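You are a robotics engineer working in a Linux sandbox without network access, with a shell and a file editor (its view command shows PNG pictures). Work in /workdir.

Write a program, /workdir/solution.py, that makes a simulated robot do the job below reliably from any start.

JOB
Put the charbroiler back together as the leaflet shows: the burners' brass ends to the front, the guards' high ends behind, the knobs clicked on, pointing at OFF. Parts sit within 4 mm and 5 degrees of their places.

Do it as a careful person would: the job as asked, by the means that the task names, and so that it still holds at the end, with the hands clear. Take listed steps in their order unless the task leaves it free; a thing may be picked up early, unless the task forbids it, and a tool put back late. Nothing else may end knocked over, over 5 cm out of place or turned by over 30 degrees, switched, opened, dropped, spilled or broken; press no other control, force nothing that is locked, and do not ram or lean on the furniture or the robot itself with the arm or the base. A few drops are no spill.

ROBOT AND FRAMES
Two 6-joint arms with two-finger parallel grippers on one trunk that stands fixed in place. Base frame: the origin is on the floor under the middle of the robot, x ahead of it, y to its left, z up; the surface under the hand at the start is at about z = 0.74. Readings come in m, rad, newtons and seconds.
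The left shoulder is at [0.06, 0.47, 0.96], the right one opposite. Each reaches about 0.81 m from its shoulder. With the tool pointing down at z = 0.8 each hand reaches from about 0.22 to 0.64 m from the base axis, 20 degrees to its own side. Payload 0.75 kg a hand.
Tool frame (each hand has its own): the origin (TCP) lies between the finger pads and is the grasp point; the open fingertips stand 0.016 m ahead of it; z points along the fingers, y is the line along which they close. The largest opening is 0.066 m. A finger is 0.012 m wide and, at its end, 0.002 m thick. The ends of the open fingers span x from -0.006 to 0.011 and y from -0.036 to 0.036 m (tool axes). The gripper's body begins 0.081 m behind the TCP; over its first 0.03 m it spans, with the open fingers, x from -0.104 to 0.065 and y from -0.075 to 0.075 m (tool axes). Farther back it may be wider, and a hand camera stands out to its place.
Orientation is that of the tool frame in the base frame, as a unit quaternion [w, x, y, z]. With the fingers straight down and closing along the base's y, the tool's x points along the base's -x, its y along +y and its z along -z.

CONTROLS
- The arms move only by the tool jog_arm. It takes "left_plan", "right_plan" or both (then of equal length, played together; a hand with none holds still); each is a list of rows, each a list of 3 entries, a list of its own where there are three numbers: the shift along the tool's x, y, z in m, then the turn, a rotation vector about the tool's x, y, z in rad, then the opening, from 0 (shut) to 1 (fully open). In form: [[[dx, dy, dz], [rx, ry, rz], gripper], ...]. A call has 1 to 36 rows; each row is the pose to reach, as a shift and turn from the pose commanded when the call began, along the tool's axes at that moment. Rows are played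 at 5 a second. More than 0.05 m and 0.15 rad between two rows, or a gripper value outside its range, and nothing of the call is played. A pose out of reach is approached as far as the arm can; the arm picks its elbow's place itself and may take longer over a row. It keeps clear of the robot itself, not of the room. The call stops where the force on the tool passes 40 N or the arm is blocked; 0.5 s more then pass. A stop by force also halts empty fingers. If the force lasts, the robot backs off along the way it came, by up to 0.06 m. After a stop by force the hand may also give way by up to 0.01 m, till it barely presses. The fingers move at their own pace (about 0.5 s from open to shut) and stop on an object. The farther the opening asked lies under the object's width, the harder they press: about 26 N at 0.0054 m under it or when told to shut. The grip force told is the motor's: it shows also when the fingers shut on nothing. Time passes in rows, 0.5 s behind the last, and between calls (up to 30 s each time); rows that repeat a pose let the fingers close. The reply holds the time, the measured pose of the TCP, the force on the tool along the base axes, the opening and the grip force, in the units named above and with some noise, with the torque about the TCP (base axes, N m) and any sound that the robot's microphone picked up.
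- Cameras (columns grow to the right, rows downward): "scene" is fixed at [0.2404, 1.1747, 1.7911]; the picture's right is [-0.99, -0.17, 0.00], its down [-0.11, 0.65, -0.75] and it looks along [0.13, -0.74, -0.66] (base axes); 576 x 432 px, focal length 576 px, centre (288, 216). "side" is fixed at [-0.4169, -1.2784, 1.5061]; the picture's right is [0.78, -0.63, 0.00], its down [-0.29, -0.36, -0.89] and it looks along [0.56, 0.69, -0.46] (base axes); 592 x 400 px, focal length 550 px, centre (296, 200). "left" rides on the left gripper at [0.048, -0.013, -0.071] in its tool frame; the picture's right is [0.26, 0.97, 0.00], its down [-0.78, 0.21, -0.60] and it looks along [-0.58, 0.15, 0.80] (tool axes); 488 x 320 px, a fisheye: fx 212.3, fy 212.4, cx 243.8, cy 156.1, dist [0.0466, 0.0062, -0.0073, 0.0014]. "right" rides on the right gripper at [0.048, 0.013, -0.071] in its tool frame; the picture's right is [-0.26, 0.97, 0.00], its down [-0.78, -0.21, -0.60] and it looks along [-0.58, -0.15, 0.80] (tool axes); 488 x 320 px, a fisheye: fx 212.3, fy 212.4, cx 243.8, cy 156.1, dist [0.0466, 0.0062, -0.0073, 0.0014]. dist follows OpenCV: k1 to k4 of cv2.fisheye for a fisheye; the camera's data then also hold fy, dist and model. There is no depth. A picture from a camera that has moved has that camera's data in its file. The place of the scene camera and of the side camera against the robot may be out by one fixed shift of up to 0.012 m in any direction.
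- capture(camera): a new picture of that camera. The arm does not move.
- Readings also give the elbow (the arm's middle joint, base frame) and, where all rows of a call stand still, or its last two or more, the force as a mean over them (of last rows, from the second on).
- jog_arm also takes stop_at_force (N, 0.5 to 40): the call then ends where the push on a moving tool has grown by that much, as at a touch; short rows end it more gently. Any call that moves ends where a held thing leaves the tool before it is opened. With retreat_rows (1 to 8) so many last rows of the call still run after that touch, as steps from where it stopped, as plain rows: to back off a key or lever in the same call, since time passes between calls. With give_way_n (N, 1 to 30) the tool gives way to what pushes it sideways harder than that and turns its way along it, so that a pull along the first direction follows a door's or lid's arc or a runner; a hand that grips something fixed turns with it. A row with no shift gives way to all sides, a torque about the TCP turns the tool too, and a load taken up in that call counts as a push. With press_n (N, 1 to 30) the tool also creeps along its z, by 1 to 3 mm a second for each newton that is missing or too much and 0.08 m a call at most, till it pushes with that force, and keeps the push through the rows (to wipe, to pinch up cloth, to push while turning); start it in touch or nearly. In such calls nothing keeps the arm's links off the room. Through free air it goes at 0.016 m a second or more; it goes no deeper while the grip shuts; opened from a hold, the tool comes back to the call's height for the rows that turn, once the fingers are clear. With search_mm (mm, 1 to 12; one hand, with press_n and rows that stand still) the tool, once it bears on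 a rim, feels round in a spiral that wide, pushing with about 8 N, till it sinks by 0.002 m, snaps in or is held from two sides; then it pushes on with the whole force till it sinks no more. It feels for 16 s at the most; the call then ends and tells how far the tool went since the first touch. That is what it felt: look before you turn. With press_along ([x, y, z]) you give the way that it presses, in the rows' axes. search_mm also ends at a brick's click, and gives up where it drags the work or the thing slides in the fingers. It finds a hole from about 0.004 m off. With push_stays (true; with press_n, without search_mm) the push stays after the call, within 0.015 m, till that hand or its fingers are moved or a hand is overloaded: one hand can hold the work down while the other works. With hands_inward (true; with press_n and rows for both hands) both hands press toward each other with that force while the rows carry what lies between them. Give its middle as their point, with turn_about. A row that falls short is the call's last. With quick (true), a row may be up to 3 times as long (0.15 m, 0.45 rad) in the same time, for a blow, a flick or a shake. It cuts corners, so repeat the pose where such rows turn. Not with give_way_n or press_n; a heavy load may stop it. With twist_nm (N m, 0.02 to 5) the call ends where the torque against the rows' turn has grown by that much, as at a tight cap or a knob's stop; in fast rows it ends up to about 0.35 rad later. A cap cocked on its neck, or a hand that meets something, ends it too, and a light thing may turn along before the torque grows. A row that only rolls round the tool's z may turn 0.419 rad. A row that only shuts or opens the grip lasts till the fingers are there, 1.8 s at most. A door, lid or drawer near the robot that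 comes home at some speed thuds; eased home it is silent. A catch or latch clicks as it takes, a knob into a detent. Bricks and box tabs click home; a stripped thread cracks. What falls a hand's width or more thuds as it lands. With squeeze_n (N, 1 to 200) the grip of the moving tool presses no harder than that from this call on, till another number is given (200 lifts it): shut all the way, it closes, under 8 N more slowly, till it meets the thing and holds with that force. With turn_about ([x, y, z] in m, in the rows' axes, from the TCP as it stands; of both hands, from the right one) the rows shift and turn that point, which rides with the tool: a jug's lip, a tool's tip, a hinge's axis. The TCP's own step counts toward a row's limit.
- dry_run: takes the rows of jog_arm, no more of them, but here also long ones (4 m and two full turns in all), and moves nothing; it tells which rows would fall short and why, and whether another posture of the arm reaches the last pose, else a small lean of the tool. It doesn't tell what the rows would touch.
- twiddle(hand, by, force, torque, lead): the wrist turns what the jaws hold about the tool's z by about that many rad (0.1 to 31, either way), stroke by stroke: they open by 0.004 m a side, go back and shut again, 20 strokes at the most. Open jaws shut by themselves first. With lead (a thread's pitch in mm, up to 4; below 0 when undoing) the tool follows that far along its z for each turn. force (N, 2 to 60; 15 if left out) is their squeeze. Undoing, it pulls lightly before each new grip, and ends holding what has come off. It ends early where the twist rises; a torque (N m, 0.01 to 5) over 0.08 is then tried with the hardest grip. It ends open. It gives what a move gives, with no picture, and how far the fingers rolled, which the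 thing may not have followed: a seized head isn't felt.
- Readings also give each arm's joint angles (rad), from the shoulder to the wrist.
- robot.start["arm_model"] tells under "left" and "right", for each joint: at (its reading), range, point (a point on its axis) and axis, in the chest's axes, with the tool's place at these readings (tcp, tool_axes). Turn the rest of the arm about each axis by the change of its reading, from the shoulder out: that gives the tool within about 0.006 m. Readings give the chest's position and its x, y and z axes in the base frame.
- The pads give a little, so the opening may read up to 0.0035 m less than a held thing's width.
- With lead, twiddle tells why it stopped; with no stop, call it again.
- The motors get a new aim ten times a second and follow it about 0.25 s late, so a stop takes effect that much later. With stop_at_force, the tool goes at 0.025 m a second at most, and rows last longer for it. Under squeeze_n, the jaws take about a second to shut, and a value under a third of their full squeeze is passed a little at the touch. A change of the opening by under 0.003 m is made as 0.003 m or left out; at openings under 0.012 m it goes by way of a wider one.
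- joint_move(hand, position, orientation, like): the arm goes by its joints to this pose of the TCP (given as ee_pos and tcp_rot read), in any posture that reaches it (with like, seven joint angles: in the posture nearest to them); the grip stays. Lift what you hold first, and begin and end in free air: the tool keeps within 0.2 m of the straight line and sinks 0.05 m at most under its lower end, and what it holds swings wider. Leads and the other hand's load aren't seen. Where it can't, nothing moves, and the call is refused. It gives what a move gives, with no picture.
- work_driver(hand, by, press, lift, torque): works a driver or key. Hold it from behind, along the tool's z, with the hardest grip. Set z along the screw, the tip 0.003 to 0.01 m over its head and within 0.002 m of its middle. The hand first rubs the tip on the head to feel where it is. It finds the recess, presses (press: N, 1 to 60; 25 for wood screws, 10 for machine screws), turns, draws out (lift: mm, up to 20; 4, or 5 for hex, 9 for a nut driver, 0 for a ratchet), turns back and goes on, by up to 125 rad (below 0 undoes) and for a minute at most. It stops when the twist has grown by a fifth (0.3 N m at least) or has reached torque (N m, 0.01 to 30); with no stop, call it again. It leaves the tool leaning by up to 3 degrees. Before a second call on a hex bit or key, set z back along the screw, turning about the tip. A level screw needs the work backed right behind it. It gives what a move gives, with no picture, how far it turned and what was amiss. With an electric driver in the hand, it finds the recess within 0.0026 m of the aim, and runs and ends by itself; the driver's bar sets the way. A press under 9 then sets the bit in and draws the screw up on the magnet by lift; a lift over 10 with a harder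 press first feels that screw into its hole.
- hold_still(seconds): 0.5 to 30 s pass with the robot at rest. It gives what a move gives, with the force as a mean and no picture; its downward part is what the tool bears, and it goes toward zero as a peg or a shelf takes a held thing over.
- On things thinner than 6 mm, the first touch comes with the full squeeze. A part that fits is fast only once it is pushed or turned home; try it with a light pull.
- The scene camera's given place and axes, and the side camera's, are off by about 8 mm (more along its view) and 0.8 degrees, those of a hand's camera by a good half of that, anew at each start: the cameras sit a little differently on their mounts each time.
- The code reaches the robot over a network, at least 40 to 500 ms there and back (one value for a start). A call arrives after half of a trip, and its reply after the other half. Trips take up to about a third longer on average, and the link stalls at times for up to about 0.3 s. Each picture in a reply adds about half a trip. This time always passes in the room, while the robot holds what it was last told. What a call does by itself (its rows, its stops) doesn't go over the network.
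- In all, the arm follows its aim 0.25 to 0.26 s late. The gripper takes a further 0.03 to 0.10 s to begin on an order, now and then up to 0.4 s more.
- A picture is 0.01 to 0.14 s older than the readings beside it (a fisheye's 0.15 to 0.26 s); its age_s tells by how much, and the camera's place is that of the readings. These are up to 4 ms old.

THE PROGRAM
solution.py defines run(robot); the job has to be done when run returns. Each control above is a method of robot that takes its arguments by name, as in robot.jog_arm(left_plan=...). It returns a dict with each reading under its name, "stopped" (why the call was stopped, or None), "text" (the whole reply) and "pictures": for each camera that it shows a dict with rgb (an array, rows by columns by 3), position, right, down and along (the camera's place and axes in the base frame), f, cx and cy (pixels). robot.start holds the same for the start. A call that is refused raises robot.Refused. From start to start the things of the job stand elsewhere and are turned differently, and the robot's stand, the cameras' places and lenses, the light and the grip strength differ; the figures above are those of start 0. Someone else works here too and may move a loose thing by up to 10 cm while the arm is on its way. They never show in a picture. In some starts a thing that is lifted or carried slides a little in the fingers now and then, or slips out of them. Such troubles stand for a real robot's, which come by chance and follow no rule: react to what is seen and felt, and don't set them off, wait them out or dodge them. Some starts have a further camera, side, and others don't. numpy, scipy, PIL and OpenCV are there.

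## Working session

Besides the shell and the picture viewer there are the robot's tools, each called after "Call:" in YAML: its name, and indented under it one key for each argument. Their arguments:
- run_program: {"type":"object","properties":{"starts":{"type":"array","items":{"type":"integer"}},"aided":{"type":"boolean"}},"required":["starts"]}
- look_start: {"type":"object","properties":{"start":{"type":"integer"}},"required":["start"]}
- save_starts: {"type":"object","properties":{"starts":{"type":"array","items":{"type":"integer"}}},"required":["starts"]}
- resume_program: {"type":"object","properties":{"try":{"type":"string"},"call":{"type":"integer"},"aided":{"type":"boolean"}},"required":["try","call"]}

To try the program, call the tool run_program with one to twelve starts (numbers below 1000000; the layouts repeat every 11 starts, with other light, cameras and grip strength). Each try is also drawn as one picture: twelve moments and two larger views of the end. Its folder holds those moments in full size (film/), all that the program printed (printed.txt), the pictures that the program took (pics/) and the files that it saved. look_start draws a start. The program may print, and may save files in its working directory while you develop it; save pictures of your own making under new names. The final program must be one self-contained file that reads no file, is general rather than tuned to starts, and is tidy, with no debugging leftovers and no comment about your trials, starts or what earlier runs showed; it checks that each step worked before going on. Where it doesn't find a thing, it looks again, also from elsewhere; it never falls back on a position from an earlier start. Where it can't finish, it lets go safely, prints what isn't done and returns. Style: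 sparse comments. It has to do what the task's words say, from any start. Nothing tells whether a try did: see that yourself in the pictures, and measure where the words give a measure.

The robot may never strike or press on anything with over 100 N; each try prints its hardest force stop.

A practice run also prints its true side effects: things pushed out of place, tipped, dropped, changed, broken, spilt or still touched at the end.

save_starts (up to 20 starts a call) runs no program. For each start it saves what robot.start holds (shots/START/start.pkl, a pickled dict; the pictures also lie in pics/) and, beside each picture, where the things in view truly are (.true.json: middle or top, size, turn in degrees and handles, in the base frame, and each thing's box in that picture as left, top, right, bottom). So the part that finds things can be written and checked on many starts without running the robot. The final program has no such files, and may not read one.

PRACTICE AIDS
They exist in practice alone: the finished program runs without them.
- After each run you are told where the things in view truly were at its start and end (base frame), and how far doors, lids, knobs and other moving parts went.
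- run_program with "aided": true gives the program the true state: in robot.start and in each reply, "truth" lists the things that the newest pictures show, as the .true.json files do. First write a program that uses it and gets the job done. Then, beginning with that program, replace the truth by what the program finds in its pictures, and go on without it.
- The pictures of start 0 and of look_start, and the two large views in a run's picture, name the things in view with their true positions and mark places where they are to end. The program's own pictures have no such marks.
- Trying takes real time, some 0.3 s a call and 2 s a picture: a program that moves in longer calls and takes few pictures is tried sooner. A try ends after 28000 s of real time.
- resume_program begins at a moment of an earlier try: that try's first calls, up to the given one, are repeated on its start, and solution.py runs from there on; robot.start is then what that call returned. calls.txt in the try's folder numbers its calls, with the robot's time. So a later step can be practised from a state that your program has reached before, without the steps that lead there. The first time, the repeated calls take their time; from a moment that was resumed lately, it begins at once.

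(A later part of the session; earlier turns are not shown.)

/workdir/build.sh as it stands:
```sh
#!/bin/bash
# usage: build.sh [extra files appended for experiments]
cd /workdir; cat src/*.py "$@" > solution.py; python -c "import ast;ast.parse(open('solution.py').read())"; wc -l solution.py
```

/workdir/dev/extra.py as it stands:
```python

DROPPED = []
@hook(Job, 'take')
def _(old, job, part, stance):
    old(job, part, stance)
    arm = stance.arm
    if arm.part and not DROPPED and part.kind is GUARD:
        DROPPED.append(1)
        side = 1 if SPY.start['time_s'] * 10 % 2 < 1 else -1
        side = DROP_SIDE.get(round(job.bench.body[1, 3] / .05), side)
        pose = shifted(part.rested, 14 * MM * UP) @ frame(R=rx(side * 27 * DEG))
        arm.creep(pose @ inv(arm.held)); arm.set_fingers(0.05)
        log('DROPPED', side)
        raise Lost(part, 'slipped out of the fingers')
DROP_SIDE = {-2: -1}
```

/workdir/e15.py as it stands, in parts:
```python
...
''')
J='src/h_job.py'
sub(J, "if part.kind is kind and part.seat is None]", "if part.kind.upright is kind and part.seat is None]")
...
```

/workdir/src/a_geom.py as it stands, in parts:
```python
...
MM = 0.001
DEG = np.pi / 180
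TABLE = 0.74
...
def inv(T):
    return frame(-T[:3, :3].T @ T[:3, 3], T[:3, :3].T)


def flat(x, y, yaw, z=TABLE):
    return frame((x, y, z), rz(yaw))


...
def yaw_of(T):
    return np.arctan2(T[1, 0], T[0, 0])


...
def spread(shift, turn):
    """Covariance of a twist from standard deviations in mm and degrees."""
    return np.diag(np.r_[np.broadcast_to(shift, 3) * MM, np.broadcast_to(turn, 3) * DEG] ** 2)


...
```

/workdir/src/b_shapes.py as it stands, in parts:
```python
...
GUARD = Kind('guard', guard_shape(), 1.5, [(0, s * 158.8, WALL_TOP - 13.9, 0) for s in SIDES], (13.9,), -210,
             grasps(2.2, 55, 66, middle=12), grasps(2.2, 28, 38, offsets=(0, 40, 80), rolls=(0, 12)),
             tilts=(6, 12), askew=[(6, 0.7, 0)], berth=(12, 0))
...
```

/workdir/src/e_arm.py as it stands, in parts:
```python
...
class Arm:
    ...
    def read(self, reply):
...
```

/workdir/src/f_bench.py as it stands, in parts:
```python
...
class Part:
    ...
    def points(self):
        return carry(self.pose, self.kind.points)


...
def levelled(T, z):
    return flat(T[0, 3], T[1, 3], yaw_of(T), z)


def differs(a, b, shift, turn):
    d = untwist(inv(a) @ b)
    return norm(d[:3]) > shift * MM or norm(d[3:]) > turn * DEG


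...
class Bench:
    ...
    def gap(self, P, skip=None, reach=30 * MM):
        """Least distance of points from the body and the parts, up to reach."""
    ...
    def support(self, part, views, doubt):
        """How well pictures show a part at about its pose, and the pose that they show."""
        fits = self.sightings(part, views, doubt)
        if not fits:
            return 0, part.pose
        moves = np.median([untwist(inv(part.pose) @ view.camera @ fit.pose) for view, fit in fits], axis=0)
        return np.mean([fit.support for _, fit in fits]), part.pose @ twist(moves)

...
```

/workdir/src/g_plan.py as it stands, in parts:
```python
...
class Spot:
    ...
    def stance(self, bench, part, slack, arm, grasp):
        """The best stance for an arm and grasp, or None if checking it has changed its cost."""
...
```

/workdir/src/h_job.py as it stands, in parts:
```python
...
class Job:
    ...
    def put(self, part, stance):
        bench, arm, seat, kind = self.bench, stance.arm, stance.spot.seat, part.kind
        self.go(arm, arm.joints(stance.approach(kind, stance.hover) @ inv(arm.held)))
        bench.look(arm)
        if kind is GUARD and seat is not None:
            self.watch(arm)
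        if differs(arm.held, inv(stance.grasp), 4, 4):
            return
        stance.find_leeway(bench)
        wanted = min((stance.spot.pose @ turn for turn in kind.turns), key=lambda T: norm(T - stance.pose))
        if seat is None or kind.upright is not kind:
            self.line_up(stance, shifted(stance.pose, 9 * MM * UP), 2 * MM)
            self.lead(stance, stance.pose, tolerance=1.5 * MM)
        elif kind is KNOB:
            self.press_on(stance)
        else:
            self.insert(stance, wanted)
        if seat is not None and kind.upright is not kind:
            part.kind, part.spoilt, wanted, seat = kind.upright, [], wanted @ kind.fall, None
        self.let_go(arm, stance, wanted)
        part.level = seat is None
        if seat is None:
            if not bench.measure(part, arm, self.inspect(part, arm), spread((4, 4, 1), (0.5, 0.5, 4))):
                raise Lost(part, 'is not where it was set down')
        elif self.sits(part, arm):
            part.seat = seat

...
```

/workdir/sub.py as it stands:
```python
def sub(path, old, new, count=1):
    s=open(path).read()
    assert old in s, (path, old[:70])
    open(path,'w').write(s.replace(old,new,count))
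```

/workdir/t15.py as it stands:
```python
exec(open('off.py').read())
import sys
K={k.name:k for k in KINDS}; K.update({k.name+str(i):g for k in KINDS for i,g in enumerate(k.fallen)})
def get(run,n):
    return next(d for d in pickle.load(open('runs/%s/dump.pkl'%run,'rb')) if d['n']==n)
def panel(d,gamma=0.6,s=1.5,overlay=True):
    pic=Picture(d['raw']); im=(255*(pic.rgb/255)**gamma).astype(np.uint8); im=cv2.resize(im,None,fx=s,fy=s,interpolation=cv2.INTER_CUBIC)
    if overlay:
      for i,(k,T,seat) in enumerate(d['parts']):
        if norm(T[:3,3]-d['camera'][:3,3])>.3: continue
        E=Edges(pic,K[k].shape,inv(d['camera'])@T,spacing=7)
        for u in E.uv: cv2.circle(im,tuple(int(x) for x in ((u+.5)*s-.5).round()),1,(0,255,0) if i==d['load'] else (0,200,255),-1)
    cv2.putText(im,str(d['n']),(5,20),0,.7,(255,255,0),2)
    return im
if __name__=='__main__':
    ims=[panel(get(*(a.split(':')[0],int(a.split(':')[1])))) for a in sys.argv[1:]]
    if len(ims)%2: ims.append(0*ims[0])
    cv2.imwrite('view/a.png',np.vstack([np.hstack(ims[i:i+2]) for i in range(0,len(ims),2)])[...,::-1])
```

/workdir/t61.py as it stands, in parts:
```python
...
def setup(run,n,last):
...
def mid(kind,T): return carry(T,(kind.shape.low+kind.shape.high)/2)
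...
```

```bash
cd /workdir; cat > t66.py <<'E'
exec(open('t61.py').read().split("if __name__=='__main__':\n    B,lost")[0])
B,lost,views,tr=setup('047_start82',18,30)
for p in B.parts:
    if p.seat is None: print(p.kind.name,mid(p.kind,p.pose)/MM,yaw_of(p.pose)/DEG)
for g in GUARD.fallen:
  print(g.shape.low/MM,g.shape.high/MM)
  for yaw in (-15,165):
    p=Part(g,flat(.476,.611,yaw*DEG,TABLE))
    s,T=B.support(p,views,spread((8,3,.5),(.3,.3,2))); p.pose=levelled(T,TABLE)
    print(yaw,'%.2f'%s,mid(g,T)/MM,yaw_of(T)/DEG,'gap',B.gap(p.points())/MM)
E
python3 t66.py; python3 t15.py 047_start82:28 047_start82:30
```

```text
knob [ 394.2 -507.7  755.3] 13.308172890372674
knob [ 330.2 -549.8  755.3] 17.744117131541405
knob [ 535.5 -492.4  755.3] -120.25791851576614
trough [ 697.4 -551.7  760. ] 89.03634415745516
guard [442.9 667.7 781.1] -10.285607254248738
[-133.5  -41.6    0. ] [133.5  41.6  26.2]
-15 0.63 [474.2 609.1 753.2] -15.042786557647531 gap 1.1850004607496627
165 0.36 [474.2 612.2 753.1] 163.92703137329744 gap -0.9024977881169174
[-133.5  -41.6    0. ] [133.5  41.6  26.2]
-15 0.38 [472.9 610.  753. ] -13.746123749109238 gap -0.7215689583758931
165 0.57 [474.2 608.9 753.1] 164.93687197143416 gap -0.44209737352861667
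```

View /workdir/view/a.png

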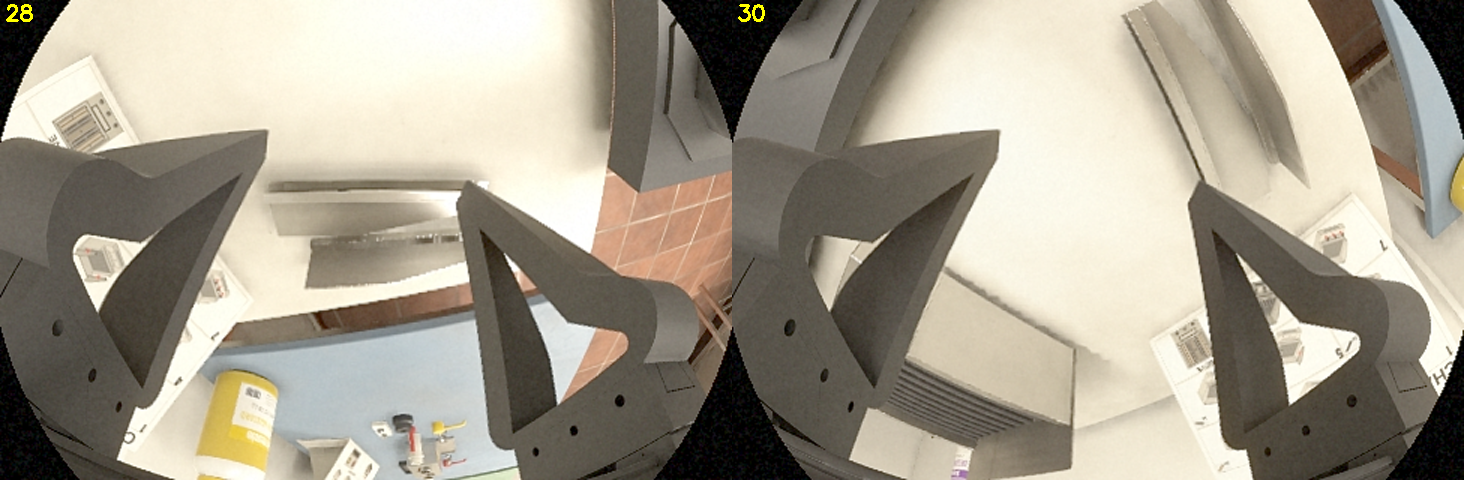

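```bash
cd /workdir; mv dev/extra.py dev/extra_topple.txt; python3 - <<'E'
from sub import sub
sub('src/h_job.py', "if differs(arm.held, inv(stance.grasp), 4, 4):", "if differs(arm.held, inv(stance.grasp), 7 if kind is GUARD else 4, 4):")
E
./build.sh dev/dbg.py
```

```text
2494 solution.py
```

Call:
run_program:
  starts: [88,89,90,91,92,93,94,95,96,97,98]
  aided: true

```text
start 88: the program ran to its end; ended at 2354 s after 1023 calls; force stops 0; side effects: none; picture: runs/048_start88/film.png
truly, at the start (base frame, m): tube burner middle [0.237, 0.181, 0.752], turned -20.0 degrees; flame radiant middle [0.477, 0.206, 0.753], turned -3.0 degrees; tube burner middle [0.328, 0.224, 0.752], turned -9.0 degrees; flame radiant middle [0.56, 0.234, 0.753], turned 1.0 degrees; tube burner middle [0.406, 0.188, 0.752], turned 3.0 degrees; flame radiant middle [0.652, 0.233, 0.753], turned -169.0 degrees; cast iron grate middle [0.282, -0.463, 0.752], turned 10.0 degrees; cast iron grate middle [0.38, -0.46, 0.752], turned 0.0 degrees; cast iron grate middle [0.472, -0.457, 0.752], turned -2.0 degrees; cast iron grate middle [0.615, -0.457, 0.752], turned 2.0 degrees; cast iron grate middle [0.743, -0.365, 0.752], turned -160.0 degrees; splash guard middle [0.389, 0.393, 0.781], turned -93.0 degrees; splash guard middle [0.561, 0.514, 0.781], turned 57.0 degrees; grease trough middle [0.542, -0.752, 0.76], turned 164.0 degrees; gas knob middle [0.332, -0.68, 0.755], turned -136.0 degrees; gas knob middle [0.392, -0.64, 0.755], turned -90.0 degrees
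truly, at the end (base frame, m): tube burner middle [0.519, -0.12, 0.802], turned -90.0 degrees; flame radiant middle [0.521, -0.219, 0.835], turned -90.0 degrees; tube burner middle [0.52, -0.219, 0.802], turned -90.0 degrees; flame radiant middle [0.52, -0.021, 0.835], turned -90.0 degrees; tube burner middle [0.52, -0.021, 0.802], turned -90.0 degrees; flame radiant middle [0.52, -0.12, 0.835], turned -90.0 degrees; cast iron grate middle [0.52, -0.24, 0.868], turned -90.0 degrees; cast iron grate middle [0.52, 0.001, 0.868], turned -90.0 degrees; cast iron grate middle [0.521, -0.181, 0.868], turned -90.0 degrees; cast iron grate middle [0.521, -0.058, 0.868], turned -90.0 degrees; cast iron grate middle [0.519, -0.12, 0.868], turned -90.0 degrees; splash guard middle [0.521, 0.039, 0.927], turned -90.0 degrees; splash guard middle [0.521, -0.279, 0.927], turned -90.0 degrees; grease trough middle [0.354, -0.121, 0.82], turned -90.0 degrees; gas knob middle [0.288, -0.02, 0.836], turned -90.0 degrees; gas knob middle [0.288, -0.22, 0.836], turned -90.0 degrees
the right arm was stopped
the right arm was stopped
a guard caught on its wall
all parts are in place
seated 335213 calls 1023 sim 2354 cpu 247

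start 89: the program ran to its end; ended at 1817 s after 870 calls; force stops 0; side effects: none; picture: runs/048_start89/film.png
truly, at the start (base frame, m): tube burner middle [0.245, 0.263, 0.752], turned 27.0 degrees; flame radiant middle [0.474, 0.268, 0.753], turned -2.0 degrees; tube burner middle [0.343, 0.282, 0.752], turned -4.0 degrees; flame radiant middle [0.598, 0.252, 0.753], turned -4.0 degrees; tube burner middle [0.412, 0.251, 0.752], turned -1.0 degrees; flame radiant middle [0.678, 0.281, 0.753], turned 0.0 degrees; cast iron grate middle [0.263, -0.386, 0.752], turned 16.0 degrees; cast iron grate middle [0.374, -0.42, 0.752], turned -1.0 degrees; cast iron grate middle [0.467, -0.388, 0.752], turned 8.0 degrees; cast iron grate middle [0.573, -0.45, 0.752], turned 4.0 degrees; cast iron grate middle [0.698, -0.442, 0.752], turned 14.0 degrees; splash guard middle [0.441, 0.417, 0.781], turned -91.0 degrees; splash guard middle [0.367, 0.533, 0.781], turned -92.0 degrees; grease trough middle [0.625, -0.686, 0.76], turned -145.0 degrees; gas knob middle [0.267, -0.552, 0.755], turned -175.0 degrees; gas knob middle [0.35, -0.628, 0.755], turned -92.0 degrees
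truly, at the end (base frame, m): tube burner middle [0.52, -0.069, 0.802], turned -90.0 degrees; flame radiant middle [0.519, 0.029, 0.835], turned 90.0 degrees; tube burner middle [0.521, -0.169, 0.802], turned -90.0 degrees; flame radiant middle [0.52, -0.169, 0.835], turned -90.0 degrees; tube burner middle [0.52, 0.03, 0.802], turned -91.0 degrees; flame radiant middle [0.519, -0.07, 0.835], turned -90.0 degrees; cast iron grate middle [0.521, -0.191, 0.868], turned 90.0 degrees; cast iron grate middle [0.521, 0.051, 0.868], turned 90.0 degrees; cast iron grate middle [0.52, -0.13, 0.868], turned -90.0 degrees; cast iron grate middle [0.52, -0.009, 0.868], turned 90.0 degrees; cast iron grate middle [0.52, -0.069, 0.868], turned 90.0 degrees; splash guard middle [0.52, 0.089, 0.927], turned -90.0 degrees; splash guard middle [0.521, -0.229, 0.927], turned -90.0 degrees; grease trough middle [0.354, -0.07, 0.82], turned -90.0 degrees; gas knob middle [0.288, 0.03, 0.836], turned -90.0 degrees; gas knob middle [0.288, -0.17, 0.836], turned -91.0 degrees
all parts are in place
seated 335213 calls 870 sim 1817 cpu 224

start 90: the program ran to its end; ended at 1525 s after 572 calls; force stops 0; side effects: none; picture: runs/048_start90/film.png
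truly, at the start (base frame, m): tube burner middle [0.272, 0.256, 0.752], turned 3.0 degrees; flame radiant middle [0.53, 0.305, 0.753], turned 0.0 degrees; tube burner middle [0.367, 0.326, 0.752], turned 20.0 degrees; flame radiant middle [0.615, 0.333, 0.753], turned 5.0 degrees; tube burner middle [0.46, 0.319, 0.752], turned 3.0 degrees; flame radiant middle [0.692, 0.31, 0.753], turned 0.0 degrees; cast iron grate middle [0.33, -0.361, 0.752], turned 2.0 degrees; cast iron grate middle [0.431, -0.349, 0.752], turned -5.0 degrees; cast iron grate middle [0.529, -0.345, 0.752], turned 1.0 degrees; cast iron grate middle [0.628, -0.352, 0.752], turned -5.0 degrees; cast iron grate middle [0.762, -0.427, 0.752], turned 26.0 degrees; splash guard middle [0.468, 0.497, 0.781], turned -85.0 degrees; splash guard middle [0.473, 0.629, 0.781], turned 111.0 degrees; grease trough middle [0.663, -0.637, 0.76], turned -1.0 degrees; gas knob middle [0.323, -0.551, 0.755], turned -104.0 degrees; gas knob middle [0.456, -0.526, 0.755], turned -109.0 degrees
truly, at the end (base frame, m): tube burner middle [0.569, 0.079, 0.802], turned -90.0 degrees; flame radiant middle [0.569, 0.081, 0.835], turned 90.0 degrees; tube burner middle [0.57, -0.12, 0.802], turned -89.0 degrees; flame radiant middle [0.57, -0.119, 0.835], turned -90.0 degrees; tube burner middle [0.571, -0.021, 0.802], turned -90.0 degrees; flame radiant middle [0.569, -0.022, 0.835], turned -90.0 degrees; cast iron grate middle [0.542, 0.01, 0.847], turned 133.0 degrees; cast iron grate middle [0.431, -0.349, 0.752], turned -5.0 degrees; cast iron grate middle [0.529, -0.345, 0.752], turned 1.0 degrees; cast iron grate middle [0.628, -0.352, 0.752], turned -5.0 degrees; cast iron grate middle [0.762, -0.427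, 0.752], turned 26.0 degrees; splash guard middle [0.468, 0.497, 0.781], turned -85.0 degrees; splash guard middle [0.473, 0.629, 0.781], turned 111.0 degrees; grease trough middle [0.663, -0.637, 0.76], turned -1.0 degrees; gas knob middle [0.323, -0.551, 0.755], turned -104.0 degrees; gas knob middle [0.456, -0.526, 0.755], turned -109.0 degrees
a radiant slipped out of the fingers
a grate slipped out of the fingers
a grate may lie unseen on the charbroiler
not done: grates, guards, troughs, knobs
seated 330000 calls 572 sim 1524 cpu 399

start 91: the program ran to its end; ended at 2045 s after 968 calls; force stops 0; side effects: none; picture: runs/048_start91/film.png
truly, at the start (base frame, m): tube burner middle [0.25, 0.279, 0.752], turned 4.0 degrees; flame radiant middle [0.479, 0.31, 0.753], turned -4.0 degrees; tube burner middle [0.338, 0.29, 0.752], turned 7.0 degrees; flame radiant middle [0.562, 0.313, 0.753], turned 3.0 degrees; tube burner middle [0.4, 0.328, 0.752], turned -5.0 degrees; flame radiant middle [0.7, 0.314, 0.753], turned -170.0 degrees; cast iron grate middle [0.245, -0.357, 0.752], turned 9.0 degrees; cast iron grate middle [0.381, -0.367, 0.752], turned 5.0 degrees; cast iron grate middle [0.475, -0.338, 0.752], turned 1.0 degrees; cast iron grate middle [0.586, -0.339, 0.752], turned -2.0 degrees; cast iron grate middle [0.75, -0.237, 0.752], turned -178.0 degrees; splash guard middle [0.456, 0.465, 0.781], turned -92.0 degrees; splash guard middle [0.404, 0.566, 0.781], turned -107.0 degrees; grease trough middle [0.67, -0.588, 0.76], turned -28.0 degrees; gas knob middle [0.287, -0.523, 0.755], turned 56.0 degrees; gas knob middle [0.362, -0.54, 0.755], turned -63.0 degrees
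truly, at the end (base frame, m): flame radiant middle [0.52, 0.079, 0.835], turned -90.0 degrees; tube burner middle [0.52, 0.079, 0.802], turned -90.0 degrees; flame radiant middle [0.52, -0.121, 0.835], turned -90.0 degrees; tube burner middle [0.519, -0.12, 0.802], turned -91.0 degrees; flame radiant middle [0.52, -0.019, 0.835], turned -90.0 degrees; cast iron grate middle [0.521, 0.1, 0.868], turned 90.0 degrees; cast iron grate middle [0.521, -0.141, 0.868], turned 90.0 degrees; cast iron grate middle [0.521, -0.081, 0.868], turned -90.0 degrees; cast iron grate middle [0.521, 0.04, 0.868], turned 90.0 degrees; cast iron grate middle [0.521, -0.019, 0.868], turned 90.0 degrees; splash guard middle [0.521, 0.139, 0.927], turned -90.0 degrees; splash guard middle [0.521, -0.179, 0.927], turned -90.0 degrees; grease trough middle [0.354, -0.02, 0.82], turned 90.0 degrees; gas knob middle [0.288, -0.02, 0.836], turned -90.0 degrees; gas knob middle [0.288, 0.08, 0.836], turned -90.0 degrees; gas knob middle [0.288, -0.12, 0.836], turned -90.0 degrees
a burner has swung in the fingers
a grate slipped out of the fingers
all parts are in place
seated 335213 calls 968 sim 2045 cpu 267

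start 92: the program ran to its end; ended at 2151 s after 957 calls; force stops 0; side effects: none; picture: runs/048_start92/film.png
truly, at the start (base frame, m): tube burner middle [0.266, 0.234, 0.752], turned -9.0 degrees; flame radiant middle [0.516, 0.248, 0.753], turned -2.0 degrees; tube burner middle [0.35, 0.264, 0.752], turned -10.0 degrees; flame radiant middle [0.609, 0.263, 0.753], turned -2.0 degrees; tube burner middle [0.435, 0.287, 0.752], turned 6.0 degrees; flame radiant middle [0.684, 0.277, 0.753], turned 3.0 degrees; cast iron grate middle [0.319, -0.397, 0.752], turned -14.0 degrees; cast iron grate middle [0.437, -0.408, 0.752], turned -5.0 degrees; cast iron grate middle [0.525, -0.411, 0.752], turned 0.0 degrees; cast iron grate middle [0.607, -0.384, 0.752], turned -3.0 degrees; cast iron grate middle [0.772, -0.473, 0.752], turned 153.0 degrees; splash guard middle [0.516, 0.425, 0.781], turned -93.0 degrees; splash guard middle [0.523, 0.554, 0.781], turned -98.0 degrees; grease trough middle [0.442, -0.672, 0.76], turned -166.0 degrees; gas knob middle [0.325, -0.561, 0.755], turned -91.0 degrees; gas knob middle [0.413, -0.587, 0.755], turned 176.0 degrees
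truly, at the end (base frame, m): tube burner middle [0.571, -0.07, 0.802], turned -89.0 degrees; flame radiant middle [0.569, -0.171, 0.835], turned -90.0 degrees; tube burner middle [0.57, -0.169, 0.802], turned -89.0 degrees; flame radiant middle [0.569, 0.03, 0.835], turned 90.0 degrees; tube burner middle [0.569, 0.029, 0.802], turned -90.0 degrees; flame radiant middle [0.57, -0.071, 0.835], turned -90.0 degrees; cast iron grate middle [0.571, -0.19, 0.868], turned 90.0 degrees; cast iron grate middle [0.57, 0.05, 0.868], turned 90.0 degrees; cast iron grate middle [0.571, -0.13, 0.868], turned -90.0 degrees; cast iron grate middle [0.571, -0.01, 0.868], turned -90.0 degrees; cast iron grate middle [0.57, -0.07, 0.868], turned 90.0 degrees; splash guard middle [0.571, -0.229, 0.927], turned -90.0 degrees; splash guard middle [0.57, 0.089, 0.927], turned -90.0 degrees; grease trough middle [0.406, -0.07, 0.82], turned -90.0 degrees; gas knob middle [0.338, -0.17, 0.836], turned -90.0 degrees; gas knob middle [0.338, 0.03, 0.836], turned -90.0 degrees
the right arm was stopped
all parts are in place
seated 335213 calls 957 sim 2151 cpu 246

start 93: the program ran to its end; ended at 1025 s after 327 calls; force stops 0; side effects: none; picture: runs/048_start93/film.png
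truly, at the start (base frame, m): tube burner middle [0.264, 0.413, 0.752], turned 11.0 degrees; flame radiant middle [0.47, 0.36, 0.753], turned 0.0 degrees; tube burner middle [0.337, 0.391, 0.752], turned -1.0 degrees; flame radiant middle [0.563, 0.355, 0.753], turned -1.0 degrees; tube burner middle [0.39, 0.333, 0.752], turned 7.0 degrees; flame radiant middle [0.658, 0.344, 0.753], turned -2.0 degrees; cast iron grate middle [0.258, -0.324, 0.752], turned -14.0 degrees; cast iron grate middle [0.378, -0.315, 0.752], turned 4.0 degrees; cast iron grate middle [0.474, -0.302, 0.752], turned -1.0 degrees; cast iron grate middle [0.555, -0.303, 0.752], turned 3.0 degrees; cast iron grate middle [0.697, -0.304, 0.752], turned 21.0 degrees; splash guard middle [0.457, 0.551, 0.781], turned -103.0 degrees; splash guard middle [0.439, 0.67, 0.781], turned -100.0 degrees; grease trough middle [0.698, -0.546, 0.76], turned 89.0 degrees; gas knob middle [0.334, -0.548, 0.755], turned -69.0 degrees; gas knob middle [0.397, -0.505, 0.755], turned -80.0 degrees
truly, at the end (base frame, m): tube burner middle [0.198, 0.311, 0.752], turned -178.0 degrees; flame radiant middle [0.47, 0.36, 0.753], turned 0.0 degrees; tube burner middle [0.519, -0.069, 0.802], turned -90.0 degrees; flame radiant middle [0.563, 0.355, 0.753], turned -1.0 degrees; tube burner middle [0.519, 0.131, 0.802], turned -90.0 degrees; flame radiant middle [0.658, 0.344, 0.753], turned -2.0 degrees; cast iron grate middle [0.258, -0.324, 0.752], turned -14.0 degrees; cast iron grate middle [0.378, -0.315, 0.752], turned 4.0 degrees; cast iron grate middle [0.474, -0.302, 0.752], turned -1.0 degrees; cast iron grate middle [0.555, -0.303, 0.752], turned 3.0 degrees; cast iron grate middle [0.697, -0.304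, 0.752], turned 21.0 degrees; splash guard middle [0.457, 0.551, 0.781], turned -103.0 degrees; splash guard middle [0.439, 0.67, 0.781], turned -100.0 degrees; grease trough middle [0.698, -0.546, 0.76], turned 89.0 degrees; gas knob middle [0.334, -0.548, 0.755], turned -69.0 degrees; gas knob middle [0.397, -0.505, 0.755], turned -80.0 degrees
a burner does not hang right in the fingers
a burner is not where it was seen
a burner slipped out of the fingers
no burner can be taken
not done: burners, radiants, grates, guards, troughs, knobs
seated 200000 calls 327 sim 1025 cpu 214

start 94: the program ran to its end; ended at 960 s after 430 calls; force stops 0; side effects: none; picture: runs/048_start94/film.png
truly, at the start (base frame, m): tube burner middle [0.263, 0.283, 0.752], turned 171.0 degrees; flame radiant middle [0.473, 0.283, 0.753], turned -1.0 degrees; tube burner middle [0.343, 0.322, 0.752], turned -2.0 degrees; flame radiant middle [0.548, 0.3, 0.753], turned -2.0 degrees; tube burner middle [0.405, 0.297, 0.752], turned 6.0 degrees; flame radiant middle [0.652, 0.382, 0.753], turned 12.0 degrees; cast iron grate middle [0.236, -0.345, 0.752], turned -1.0 degrees; cast iron grate middle [0.36, -0.356, 0.752], turned 8.0 degrees; cast iron grate middle [0.472, -0.344, 0.752], turned -7.0 degrees; cast iron grate middle [0.699, -0.322, 0.752], turned 93.0 degrees; cast iron grate middle [0.697, -0.423, 0.752], turned 97.0 degrees; splash guard middle [0.418, 0.48, 0.781], turned -93.0 degrees; splash guard middle [0.426, 0.543, 0.781], turned -89.0 degrees; grease trough middle [0.609, -0.603, 0.76], turned -15.0 degrees; gas knob middle [0.244, -0.509, 0.755], turned -144.0 degrees; gas knob middle [0.38, -0.572, 0.755], turned 119.0 degrees
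truly, at the end (base frame, m): tube burner middle [0.52, -0.019, 0.802], turned -90.0 degrees; flame radiant middle [0.307, -0.022, 0.832], turned 0.0 degrees; tube burner middle [0.521, 0.079, 0.802], turned -90.0 degrees; flame radiant middle [0.52, 0.079, 0.835], turned 90.0 degrees; tube burner middle [0.519, -0.12, 0.802], turned -89.0 degrees; flame radiant middle [0.652, 0.382, 0.753], turned 12.0 degrees; cast iron grate middle [0.236, -0.345, 0.752], turned -1.0 degrees; cast iron grate middle [0.36, -0.356, 0.752], turned 8.0 degrees; cast iron grate middle [0.472, -0.344, 0.752], turned -7.0 degrees; cast iron grate middle [0.699, -0.322, 0.752], turned 93.0 degrees; cast iron grate middle [0.697, -0.423, 0.752], turned 97.0 degrees; splash guard middle [0.418, 0.48, 0.781], turned -93.0 degrees; splash guard middle [0.426, 0.543, 0.781], turned -89.0 degrees; grease trough middle [0.609, -0.603, 0.76], turned -15.0 degrees; gas knob middle [0.244, -0.509, 0.755], turned -144.0 degrees; gas knob middle [0.38, -0.572, 0.755], turned 119.0 degrees
a radiant is not where it was seen
a radiant slipped out of the fingers
the fingers did not get down beside a radiant
a radiant is not where it was seen
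a radiant is not where it was seen
a radiant slipped out of the fingers
a radiant is not where it was seen
the fingers did not get down beside a radiant
a radiant is not where it was seen
the fingers missed a radiant
not done: radiants, grates, guards, troughs, knobs
seated 310000 calls 430 sim 960 cpu 220

start 95: the program ran to its end; ended at 2080 s after 992 calls; force stops 0; side effects: none; picture: runs/048_start95/film.png
truly, at the start (base frame, m): tube burner middle [0.243, 0.202, 0.752], turned -1.0 degrees; flame radiant middle [0.525, 0.209, 0.753], turned 3.0 degrees; tube burner middle [0.397, 0.243, 0.752], turned 0.0 degrees; flame radiant middle [0.611, 0.183, 0.753], turned 5.0 degrees; tube burner middle [0.448, 0.224, 0.752], turned -5.0 degrees; flame radiant middle [0.702, 0.22, 0.753], turned -1.0 degrees; cast iron grate middle [0.33, -0.451, 0.752], turned 11.0 degrees; cast iron grate middle [0.433, -0.432, 0.752], turned 2.0 degrees; cast iron grate middle [0.514, -0.468, 0.752], turned -2.0 degrees; cast iron grate middle [0.62, -0.445, 0.752], turned -4.0 degrees; cast iron grate middle [0.769, -0.457, 0.752], turned -9.0 degrees; splash guard middle [0.568, 0.373, 0.781], turned -84.0 degrees; splash guard middle [0.467, 0.457, 0.781], turned -85.0 degrees; grease trough middle [0.588, -0.708, 0.76], turned -94.0 degrees; gas knob middle [0.283, -0.617, 0.755], turned 109.0 degrees; gas knob middle [0.423, -0.626, 0.755], turned -123.0 degrees
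truly, at the end (base frame, m): tube burner middle [0.57, -0.02, 0.802], turned -90.0 degrees; flame radiant middle [0.57, -0.219, 0.835], turned -90.0 degrees; tube burner middle [0.569, -0.22, 0.802], turned -90.0 degrees; flame radiant middle [0.569, -0.021, 0.835], turned -90.0 degrees; tube burner middle [0.569, -0.119, 0.802], turned -90.0 degrees; flame radiant middle [0.57, -0.119, 0.835], turned -90.0 degrees; cast iron grate middle [0.57, -0.242, 0.868], turned -90.0 degrees; cast iron grate middle [0.571, 0.001, 0.868], turned -90.0 degrees; cast iron grate middle [0.571, -0.18, 0.868], turned -90.0 degrees; cast iron grate middle [0.57, -0.059, 0.868], turned -90.0 degrees; cast iron grate middle [0.571, -0.121, 0.868], turned -90.0 degrees; splash guard middle [0.571, 0.039, 0.927], turned -90.0 degrees; splash guard middle [0.571, -0.279, 0.927], turned -90.0 degrees; grease trough middle [0.404, -0.12, 0.82], turned -90.0 degrees; gas knob middle [0.338, -0.22, 0.836], turned -90.0 degrees; gas knob middle [0.338, -0.02, 0.836], turned -90.0 degrees
all parts are in place
seated 335213 calls 992 sim 2080 cpu 243

start 96: the program ran to its end; ended at 2313 s after 1070 calls; force stops 0; side effects: none; picture: runs/048_start96/film.png
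truly, at the start (base frame, m): tube burner middle [0.307, 0.322, 0.752], turned 2.0 degrees; flame radiant middle [0.522, 0.364, 0.753], turned -5.0 degrees; tube burner middle [0.387, 0.345, 0.752], turned -4.0 degrees; flame radiant middle [0.604, 0.335, 0.753], turned 3.0 degrees; tube burner middle [0.449, 0.371, 0.752], turned 3.0 degrees; flame radiant middle [0.699, 0.343, 0.753], turned 6.0 degrees; cast iron grate middle [0.281, -0.293, 0.752], turned 164.0 degrees; cast iron grate middle [0.414, -0.3, 0.752], turned -3.0 degrees; cast iron grate middle [0.511, -0.307, 0.752], turned -5.0 degrees; cast iron grate middle [0.641, -0.29, 0.752], turned -164.0 degrees; cast iron grate middle [0.769, -0.313, 0.752], turned 9.0 degrees; splash guard middle [0.528, 0.517, 0.781], turned -90.0 degrees; splash guard middle [0.544, 0.64, 0.781], turned -130.0 degrees; grease trough middle [0.654, -0.486, 0.76], turned 176.0 degrees; gas knob middle [0.364, -0.475, 0.755], turned -72.0 degrees; gas knob middle [0.494, -0.549, 0.755], turned -112.0 degrees
truly, at the end (base frame, m): tube burner middle [0.57, 0.129, 0.802], turned -90.0 degrees; flame radiant middle [0.57, -0.07, 0.835], turned -90.0 degrees; tube burner middle [0.569, 0.029, 0.802], turned -90.0 degrees; flame radiant middle [0.569, 0.129, 0.835], turned 90.0 degrees; tube burner middle [0.571, -0.069, 0.802], turned -90.0 degrees; flame radiant middle [0.571, 0.031, 0.835], turned 90.0 degrees; cast iron grate middle [0.571, -0.091, 0.868], turned -90.0 degrees; cast iron grate middle [0.571, 0.15, 0.868], turned -90.0 degrees; cast iron grate middle [0.57, -0.03, 0.868], turned -90.0 degrees; cast iron grate middle [0.571, 0.091, 0.868], turned -90.0 degrees; cast iron grate middle [0.571, 0.032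, 0.868], turned -89.0 degrees; splash guard middle [0.571, 0.189, 0.927], turned -90.0 degrees; splash guard middle [0.57, -0.129, 0.927], turned -90.0 degrees; grease trough middle [0.404, 0.029, 0.82], turned -90.0 degrees; gas knob middle [0.338, -0.07, 0.836], turned -91.0 degrees; gas knob middle [0.338, 0.03, 0.836], turned -90.0 degrees
a burner is not where it was seen
a grate is not where it was seen
all parts are in place
seated 335213 calls 1070 sim 2313 cpu 306

start 97: the program ran to its end; ended at 2107 s after 916 calls; force stops 0; side effects: none; picture: runs/048_start97/film.png
truly, at the start (base frame, m): tube burner middle [0.259, 0.4, 0.752], turned 13.0 degrees; flame radiant middle [0.48, 0.339, 0.753], turned -1.0 degrees; tube burner middle [0.335, 0.333, 0.752], turned 2.0 degrees; flame radiant middle [0.555, 0.37, 0.753], turned -3.0 degrees; tube burner middle [0.4, 0.347, 0.752], turned -2.0 degrees; flame radiant middle [0.671, 0.358, 0.753], turned -3.0 degrees; cast iron grate middle [0.274, -0.329, 0.752], turned 1.0 degrees; cast iron grate middle [0.365, -0.306, 0.752], turned -5.0 degrees; cast iron grate middle [0.466, -0.286, 0.752], turned 4.0 degrees; cast iron grate middle [0.56, -0.31, 0.752], turned 0.0 degrees; cast iron grate middle [0.752, -0.357, 0.752], turned -87.0 degrees; splash guard middle [0.471, 0.527, 0.781], turned -91.0 degrees; splash guard middle [0.556, 0.594, 0.781], turned -81.0 degrees; grease trough middle [0.671, -0.553, 0.76], turned -131.0 degrees; gas knob middle [0.294, -0.531, 0.755], turned -43.0 degrees; gas knob middle [0.361, -0.515, 0.755], turned -108.0 degrees
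truly, at the end (base frame, m): tube burner middle [0.52, 0.029, 0.802], turned -90.0 degrees; flame radiant middle [0.519, 0.129, 0.835], turned 90.0 degrees; tube burner middle [0.521, 0.129, 0.802], turned -90.0 degrees; flame radiant middle [0.519, -0.069, 0.835], turned -90.0 degrees; tube burner middle [0.521, -0.071, 0.802], turned -90.0 degrees; flame radiant middle [0.52, 0.03, 0.835], turned 89.0 degrees; cast iron grate middle [0.521, -0.092, 0.868], turned 90.0 degrees; cast iron grate middle [0.521, 0.151, 0.868], turned -90.0 degrees; cast iron grate middle [0.521, -0.03, 0.868], turned -90.0 degrees; cast iron grate middle [0.521, 0.09, 0.868], turned 90.0 degrees; cast iron grate middle [0.521, 0.029, 0.868], turned 90.0 degrees; splash guard middle [0.52, 0.189, 0.927], turned -90.0 degrees; splash guard middle [0.521, -0.129, 0.927], turned -90.0 degrees; grease trough middle [0.356, 0.031, 0.82], turned -90.0 degrees; gas knob middle [0.288, 0.03, 0.836], turned -91.0 degrees; gas knob middle [0.288, -0.07, 0.836], turned -90.0 degrees
a grate slipped out of the fingers
the right arm was stopped
all parts are in place
seated 335213 calls 916 sim 2107 cpu 231

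start 98: the program ran to its end; ended at 2282 s after 1043 calls; force stops 0; side effects: none; picture: runs/048_start98/film.png
truly, at the start (base frame, m): tube burner middle [0.253, 0.328, 0.752], turned 21.0 degrees; flame radiant middle [0.476, 0.312, 0.753], turned -5.0 degrees; tube burner middle [0.33, 0.31, 0.752], turned 0.0 degrees; flame radiant middle [0.565, 0.293, 0.753], turned 4.0 degrees; tube burner middle [0.395, 0.317, 0.752], turned 9.0 degrees; flame radiant middle [0.661, 0.279, 0.753], turned 1.0 degrees; cast iron grate middle [0.231, -0.341, 0.752], turned 10.0 degrees; cast iron grate middle [0.361, -0.356, 0.752], turned 8.0 degrees; cast iron grate middle [0.483, -0.349, 0.752], turned -2.0 degrees; cast iron grate middle [0.56, -0.36, 0.752], turned 0.0 degrees; cast iron grate middle [0.745, -0.377, 0.752], turned 53.0 degrees; splash guard middle [0.384, 0.483, 0.781], turned -92.0 degrees; splash guard middle [0.501, 0.576, 0.781], turned -92.0 degrees; grease trough middle [0.528, -0.652, 0.76], turned -165.0 degrees; gas knob middle [0.297, -0.572, 0.755], turned -158.0 degrees; gas knob middle [0.384, -0.552, 0.755], turned -92.0 degrees
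truly, at the end (base frame, m): tube burner middle [0.521, 0.079, 0.802], turned -90.0 degrees; flame radiant middle [0.521, -0.12, 0.835], turned -90.0 degrees; tube burner middle [0.519, -0.021, 0.802], turned -90.0 degrees; flame radiant middle [0.521, 0.08, 0.835], turned 90.0 degrees; tube burner middle [0.519, -0.119, 0.802], turned -90.0 degrees; flame radiant middle [0.521, -0.019, 0.835], turned 90.0 degrees; cast iron grate middle [0.521, -0.14, 0.868], turned -90.0 degrees; cast iron grate middle [0.522, 0.1, 0.868], turned -90.0 degrees; cast iron grate middle [0.52, -0.079, 0.868], turned -90.0 degrees; cast iron grate middle [0.521, 0.042, 0.868], turned 90.0 degrees; cast iron grate middle [0.521, -0.018, 0.868], turned 90.0 degrees; splash guard middle [0.521, -0.179, 0.927], turned -90.0 degrees; splash guard middle [0.52, 0.139, 0.927], turned -90.0 degrees; grease trough middle [0.355, -0.019, 0.82], turned -90.0 degrees; gas knob middle [0.288, -0.02, 0.836], turned -90.0 degrees; gas knob middle [0.288, -0.12, 0.836], turned -90.0 degrees
a radiant slipped out of the fingers
a grate slipped out of the fingers
a grate slipped out of the fingers
all parts are in place
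seated 335213 calls 1043 sim 2282 cpu 329
```

```bash
cd /workdir; cat lg.sh lr.sh; ./lg.sh 048_start94 170 | tail -60
```

```text
#!/bin/bash
# usage: lg.sh run  -> key events
grep -E "PLAN|RAKE|TROUBLE|SITS|MISSEATED|!!|search|survey|Error|slow|END" /workdir/runs/$1/log.txt | cut -c1-${2:-170}
#!/bin/bash
# usage: lr.sh run a b -> log lines of calls a..b
awk -v a=$2 -v b=$3 '$1>=a && $1<=b' /workdir/runs/$1/log.txt | sed -E 's/ +/ /g; s/dtool \[[^]]*\] ?//; s/true-mine/T/' | cut -c1-${4:-190}
  48 search 17 found; missing {} 
  48 survey {} body [514.7 -18.1] 0.03 cpu 54
  48 PLAN burner [400. 300. 740.] cost 5.6 2.3s seat 0 l p0 r0 o0 w24 t0 z0 op5.0 h50 | l p0 r0 o0 w24 t0 z0 op5.0 h50 | r p-22 r-20 o0 w24 t0 z0 op3.5 h50 | r p-22 r-20 
  60 PLAN burner [397. 298. 792.] cost 5.6 0.7s seat 0 l p1 r-1 o0 w24 t0 z0 op7.0 h50 | r p-22 r-20 o0 w24 t0 z0 op3.5 h50 | r p-22 r-20 o0 w24 t0 z0 op5.0 h46
  69 PLAN burner [304.  17. 820.] cost 2.9 0.5s seat 0 r p-22 r-20 o0 w24 t0 z0 op3.5 h50 | r p-22 r-20 o0 w24 t0 z0 op5.0 h46
  84 PLAN burner [303.  16. 866.] cost 1.0 0.2s seat 0 r p-22 r-19 o1 w24 t0 z6 op3.5 h40
 109 SITS burner [-0.5 -0.3  0.   0.   0.   0.8] true-mine [0.3 0.6 0.7] yaw 0.3
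 109 PLAN burner [337. 324. 740.] cost 6.7 3.7s seat 1 l p-39 r14 o13 w24 t0 z0 op3.5 h50 | l p-39 r14 o13 w24 t8 z2 op3.5 h45
 126 PLAN burner [334. 325. 790.] cost 4.4 0.2s seat 1 l p-39 r15 o14 w24 t8 z2 op5.0 h45
 146 SITS burner [ 1.  -1.   0.   0.   0.  -0.3] true-mine [ 0.5 -0.6  0.7] yaw 0.4
 146 PLAN burner [257. 285. 740.] cost 3.5 5.0s seat 2 l p-28 r-26 o-0 w24 t0 z0 op3.5 h50 | l p-28 r-26 o-0 w24 t0 z0 op3.5 h46
 163 PLAN burner [256. 286. 787.] cost 1.7 0.2s seat 2 l p-28 r-28 o-0 w24 t0 z0 op2.5 h46
 190 SITS burner [ 2.6 -0.1  0.   0.   0.   0.2] true-mine [-1.9  1.   0.7] yaw -0.1
 190 PLAN radiant [469. 286. 740.] cost 1.8 2.0s seat 1 l p-32 r0 o1 w52 t0 z0 op6.9 h50 | l p-32 r0 o1 w52 t-7 z3 op2.5 h45
 193 TROUBLE a radiant is not where it was seen
 204 search near [('radiant', array([415., 331., 740.]), True, 'true-mine [-0.3  0.  -0.4] yaw -0.1')]
 204 PLAN radiant [544. 304. 740.] cost 1.8 1.5s seat 1 l p-32 r0 o1 w52 t0 z0 op6.9 h50 | l p-32 r0 o1 w52 t-7 z3 op2.5 h45
 218 PLAN radiant [543. 302. 791.] cost 1.2 0.2s seat 1 l p-32 r-0 o2 w52 t-7 z3 op2.5 h45
 240 SITS radiant [ 0.   1.2  0.   0.   0.  -0.1] true-mine [-0.6  0.5 -0. ] yaw 0.2
 240 PLAN radiant [415. 331. 740.] cost 3.6 1.2s seat 0 l p-8 r0 o-0 w52 t0 z0 op6.9 h50 | l p-8 r0 o-0 w52 t0 z0 op5.0 h50 | r p-16 r0 o0 w52 t0 z0 op5.0 h50 | r p-16 r0
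 252 PLAN radiant [414. 330. 791.] cost 3.6 0.8s seat 0 l p-8 r0 o-1 w52 t0 z0 op5.0 h50 | r p-16 r0 o0 w52 t0 z0 op5.0 h50 | r p-16 r0 o0 w52 t7 z3 op3.5 h45
 253 !! jog_arm stopped in row 11 (left hand): the held thing left the tool; the commanded pose is now the measured one left joints allow a turn about the tool's z of: [4
 253 TROUBLE a radiant slipped out of the fingers
 266 search 1 found; missing {} [('radiant', array([345., 323.]), 'true-mine [-3.7  3.3 -1.4] yaw 0.0')]
 266 search near [('radiant', array([345., 323., 740.]), True, 'true-mine [-3.7  3.3 -1.4] yaw 0.0')]
 266 PLAN radiant [345. 323. 740.] cost 3.8 1.4s seat 0 l p16 r0 o-0 w52 t0 z0 op6.9 h50 | l p16 r0 o-0 w52 t0 z0 op5.0 h50 | r p-16 r0 o0 w52 t0 z0 op5.0 h50 | r p-16 r0
 269 PLAN radiant [354. 337. 740.] cost 3.8 1.5s seat 0 l p16 r0 o-0 w52 t0 z0 op6.9 h50 | l p16 r0 o-0 w52 t0 z0 op5.0 h50 | r p-16 r0 o0 w52 t0 z0 op5.0 h50 | r p-16 r0
 279 TROUBLE the fingers did not get down beside a radiant
 280 PLAN radiant [354. 337. 740.] cost 3.9 0.9s seat 0 l p16 r0 o0 w52 t0 z0 op6.9 h50 | l p16 r0 o0 w52 t0 z0 op5.0 h50 | r p-16 r0 o-0 w52 t0 z0 op5.0 h50 | r p-16 r0 
 283 TROUBLE a radiant is not where it was seen
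 294 search 1 found; missing {} [('radiant', array([345., 320.]), 'true-mine [-0.1  2.6 -1.4] yaw 0.3')]
 294 search near [('radiant', array([345., 320., 740.]), True, 'true-mine [-0.1  2.6 -1.4] yaw 0.3')]
 294 PLAN radiant [345. 320. 740.] cost 4.0 0.9s seat 0 l p-8 r0 o0 w52 t0 z0 op6.9 h50 | l p-8 r0 o0 w52 t0 z0 op5.0 h50 | r p-16 r0 o-0 w52 t0 z0 op5.0 h50 | r p-16 r0 
 297 PLAN radiant [339. 323. 740.] cost 4.0 1.4s seat 0 l p-8 r0 o0 w52 t0 z0 op6.9 h50 | l p-8 r0 o0 w52 t0 z0 op5.0 h50 | r p-16 r0 o-0 w52 t0 z0 op5.0 h50 | r p-16 r0 
 300 TROUBLE a radiant is not where it was seen
 311 search 1 found; missing {} [('radiant', array([345., 321.]), 'true-mine [-0.3  2.6 -1.4] yaw 0.4')]
 311 search near [('radiant', array([345., 321., 740.]), True, 'true-mine [-0.3  2.6 -1.4] yaw 0.4')]
 311 PLAN radiant [345. 321. 740.] cost 4.3 1.2s seat 0 l p-24 r0 o-13 w52 t0 z0 op6.9 h50 | l p-24 r0 o-13 w52 t0 z0 op6.9 h50 | r p-16 r0 o0 w52 t0 z0 op5.0 h50 | r p-1
 323 !! jog_arm stopped in row 6 (left hand): the held thing left the tool; the commanded pose is now the measured one left joints allow a turn about the tool's z of: [5.
 323 TROUBLE a radiant slipped out of the fingers
 336 search 1 found; missing {} [('radiant', array([333., 329.]), 'true-mine [-0.3  4.3 -1.4] yaw 0.1')]
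 336 search near [('radiant', array([333., 329., 740.]), True, 'true-mine [-0.3  4.3 -1.4] yaw 0.1')]
 336 PLAN radiant [333. 329. 740.] cost 5.0 1.5s seat 0 l p-32 r0 o11 w52 t0 z0 op6.9 h50 | l p-32 r0 o11 w52 t0 z0 op5.0 h50 | r p-16 r0 o0 w52 t0 z0 op6.9 h50 | r p-16 
 339 PLAN radiant [327. 335. 740.] cost 5.0 1.5s seat 0 l p32 r0 o-13 w52 t0 z0 op6.9 h50 | l p32 r0 o-13 w52 t0 z0 op5.0 h50 | r p-16 r0 o0 w52 t0 z0 op5.0 h50 | r p-16 
 342 TROUBLE a radiant is not where it was seen
 353 search 1 found; missing {} [('radiant', array([333., 329.]), 'true-mine [-0.3  4.7 -1.4] yaw 0.1')]
 353 search near [('radiant', array([333., 329., 740.]), True, 'true-mine [-0.3  4.7 -1.4] yaw 0.1')]
 353 PLAN radiant [333. 329. 740.] cost 5.0 1.3s seat 0 l p-32 r0 o11 w52 t0 z0 op6.9 h50 | l p-32 r0 o11 w52 t0 z0 op5.0 h50 | r p-16 r0 o0 w52 t0 z0 op6.9 h50 | r p-16 
 356 PLAN radiant [325. 332. 740.] cost 5.0 1.4s seat 0 l p-32 r0 o11 w52 t0 z0 op6.9 h50 | l p-32 r0 o11 w52 t0 z0 op5.0 h50 | r p-16 r0 o0 w52 t0 z0 op6.9 h50 | r p-16 
 368 PLAN radiant [326. 329. 795.] cost inf 1.6s seat None 
 368 PLAN radiant [326. 329. 795.] cost inf 0.0s seat None 
 368 PLAN radiant [326. 329. 795.] cost 8.1 1.9s seat 0 l p-33 r-0 o11 w52 t0 z0 op6.9 h50 | r p-16 r0 o0 w52 t0 z0 op5.0 h50 | r p-16 r0 o0 w52 t7 z3 op3.5 h45
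 381 PLAN radiant [309. -17. 820.] cost 1.1 0.6s seat 0 r p-16 r0 o0 w52 t0 z0 op6.9 h50 | r p-16 r0 o0 w52 t7 z3 op3.5 h45
 395 TROUBLE the fingers did not get down beside a radiant
 396 PLAN radiant [308. -13. 820.] cost 1.3 0.5s seat 0 r p16 r0 o0 w52 t0 z0 op6.9 h50 | r p16 r0 o0 w52 t7 z3 op3.5 h45
 399 TROUBLE a radiant is not where it was seen
 416 search 0 found; missing {'radiant': 1} []
 416 search near [('radiant', array([283., -11., 830.]), False, 'true-mine [-10.2 -35.5 -11.5] yaw -0.1')]
 416 PLAN radiant [283. -11. 830.] cost 1.1 0.7s seat 0 r p-16 r0 o-0 w52 t-0 z0 op6.9 h50 | r p-16 r0 o-0 w52 t-7 z3 op3.5 h45
 430 END sim 960 s cpu 220 s
```

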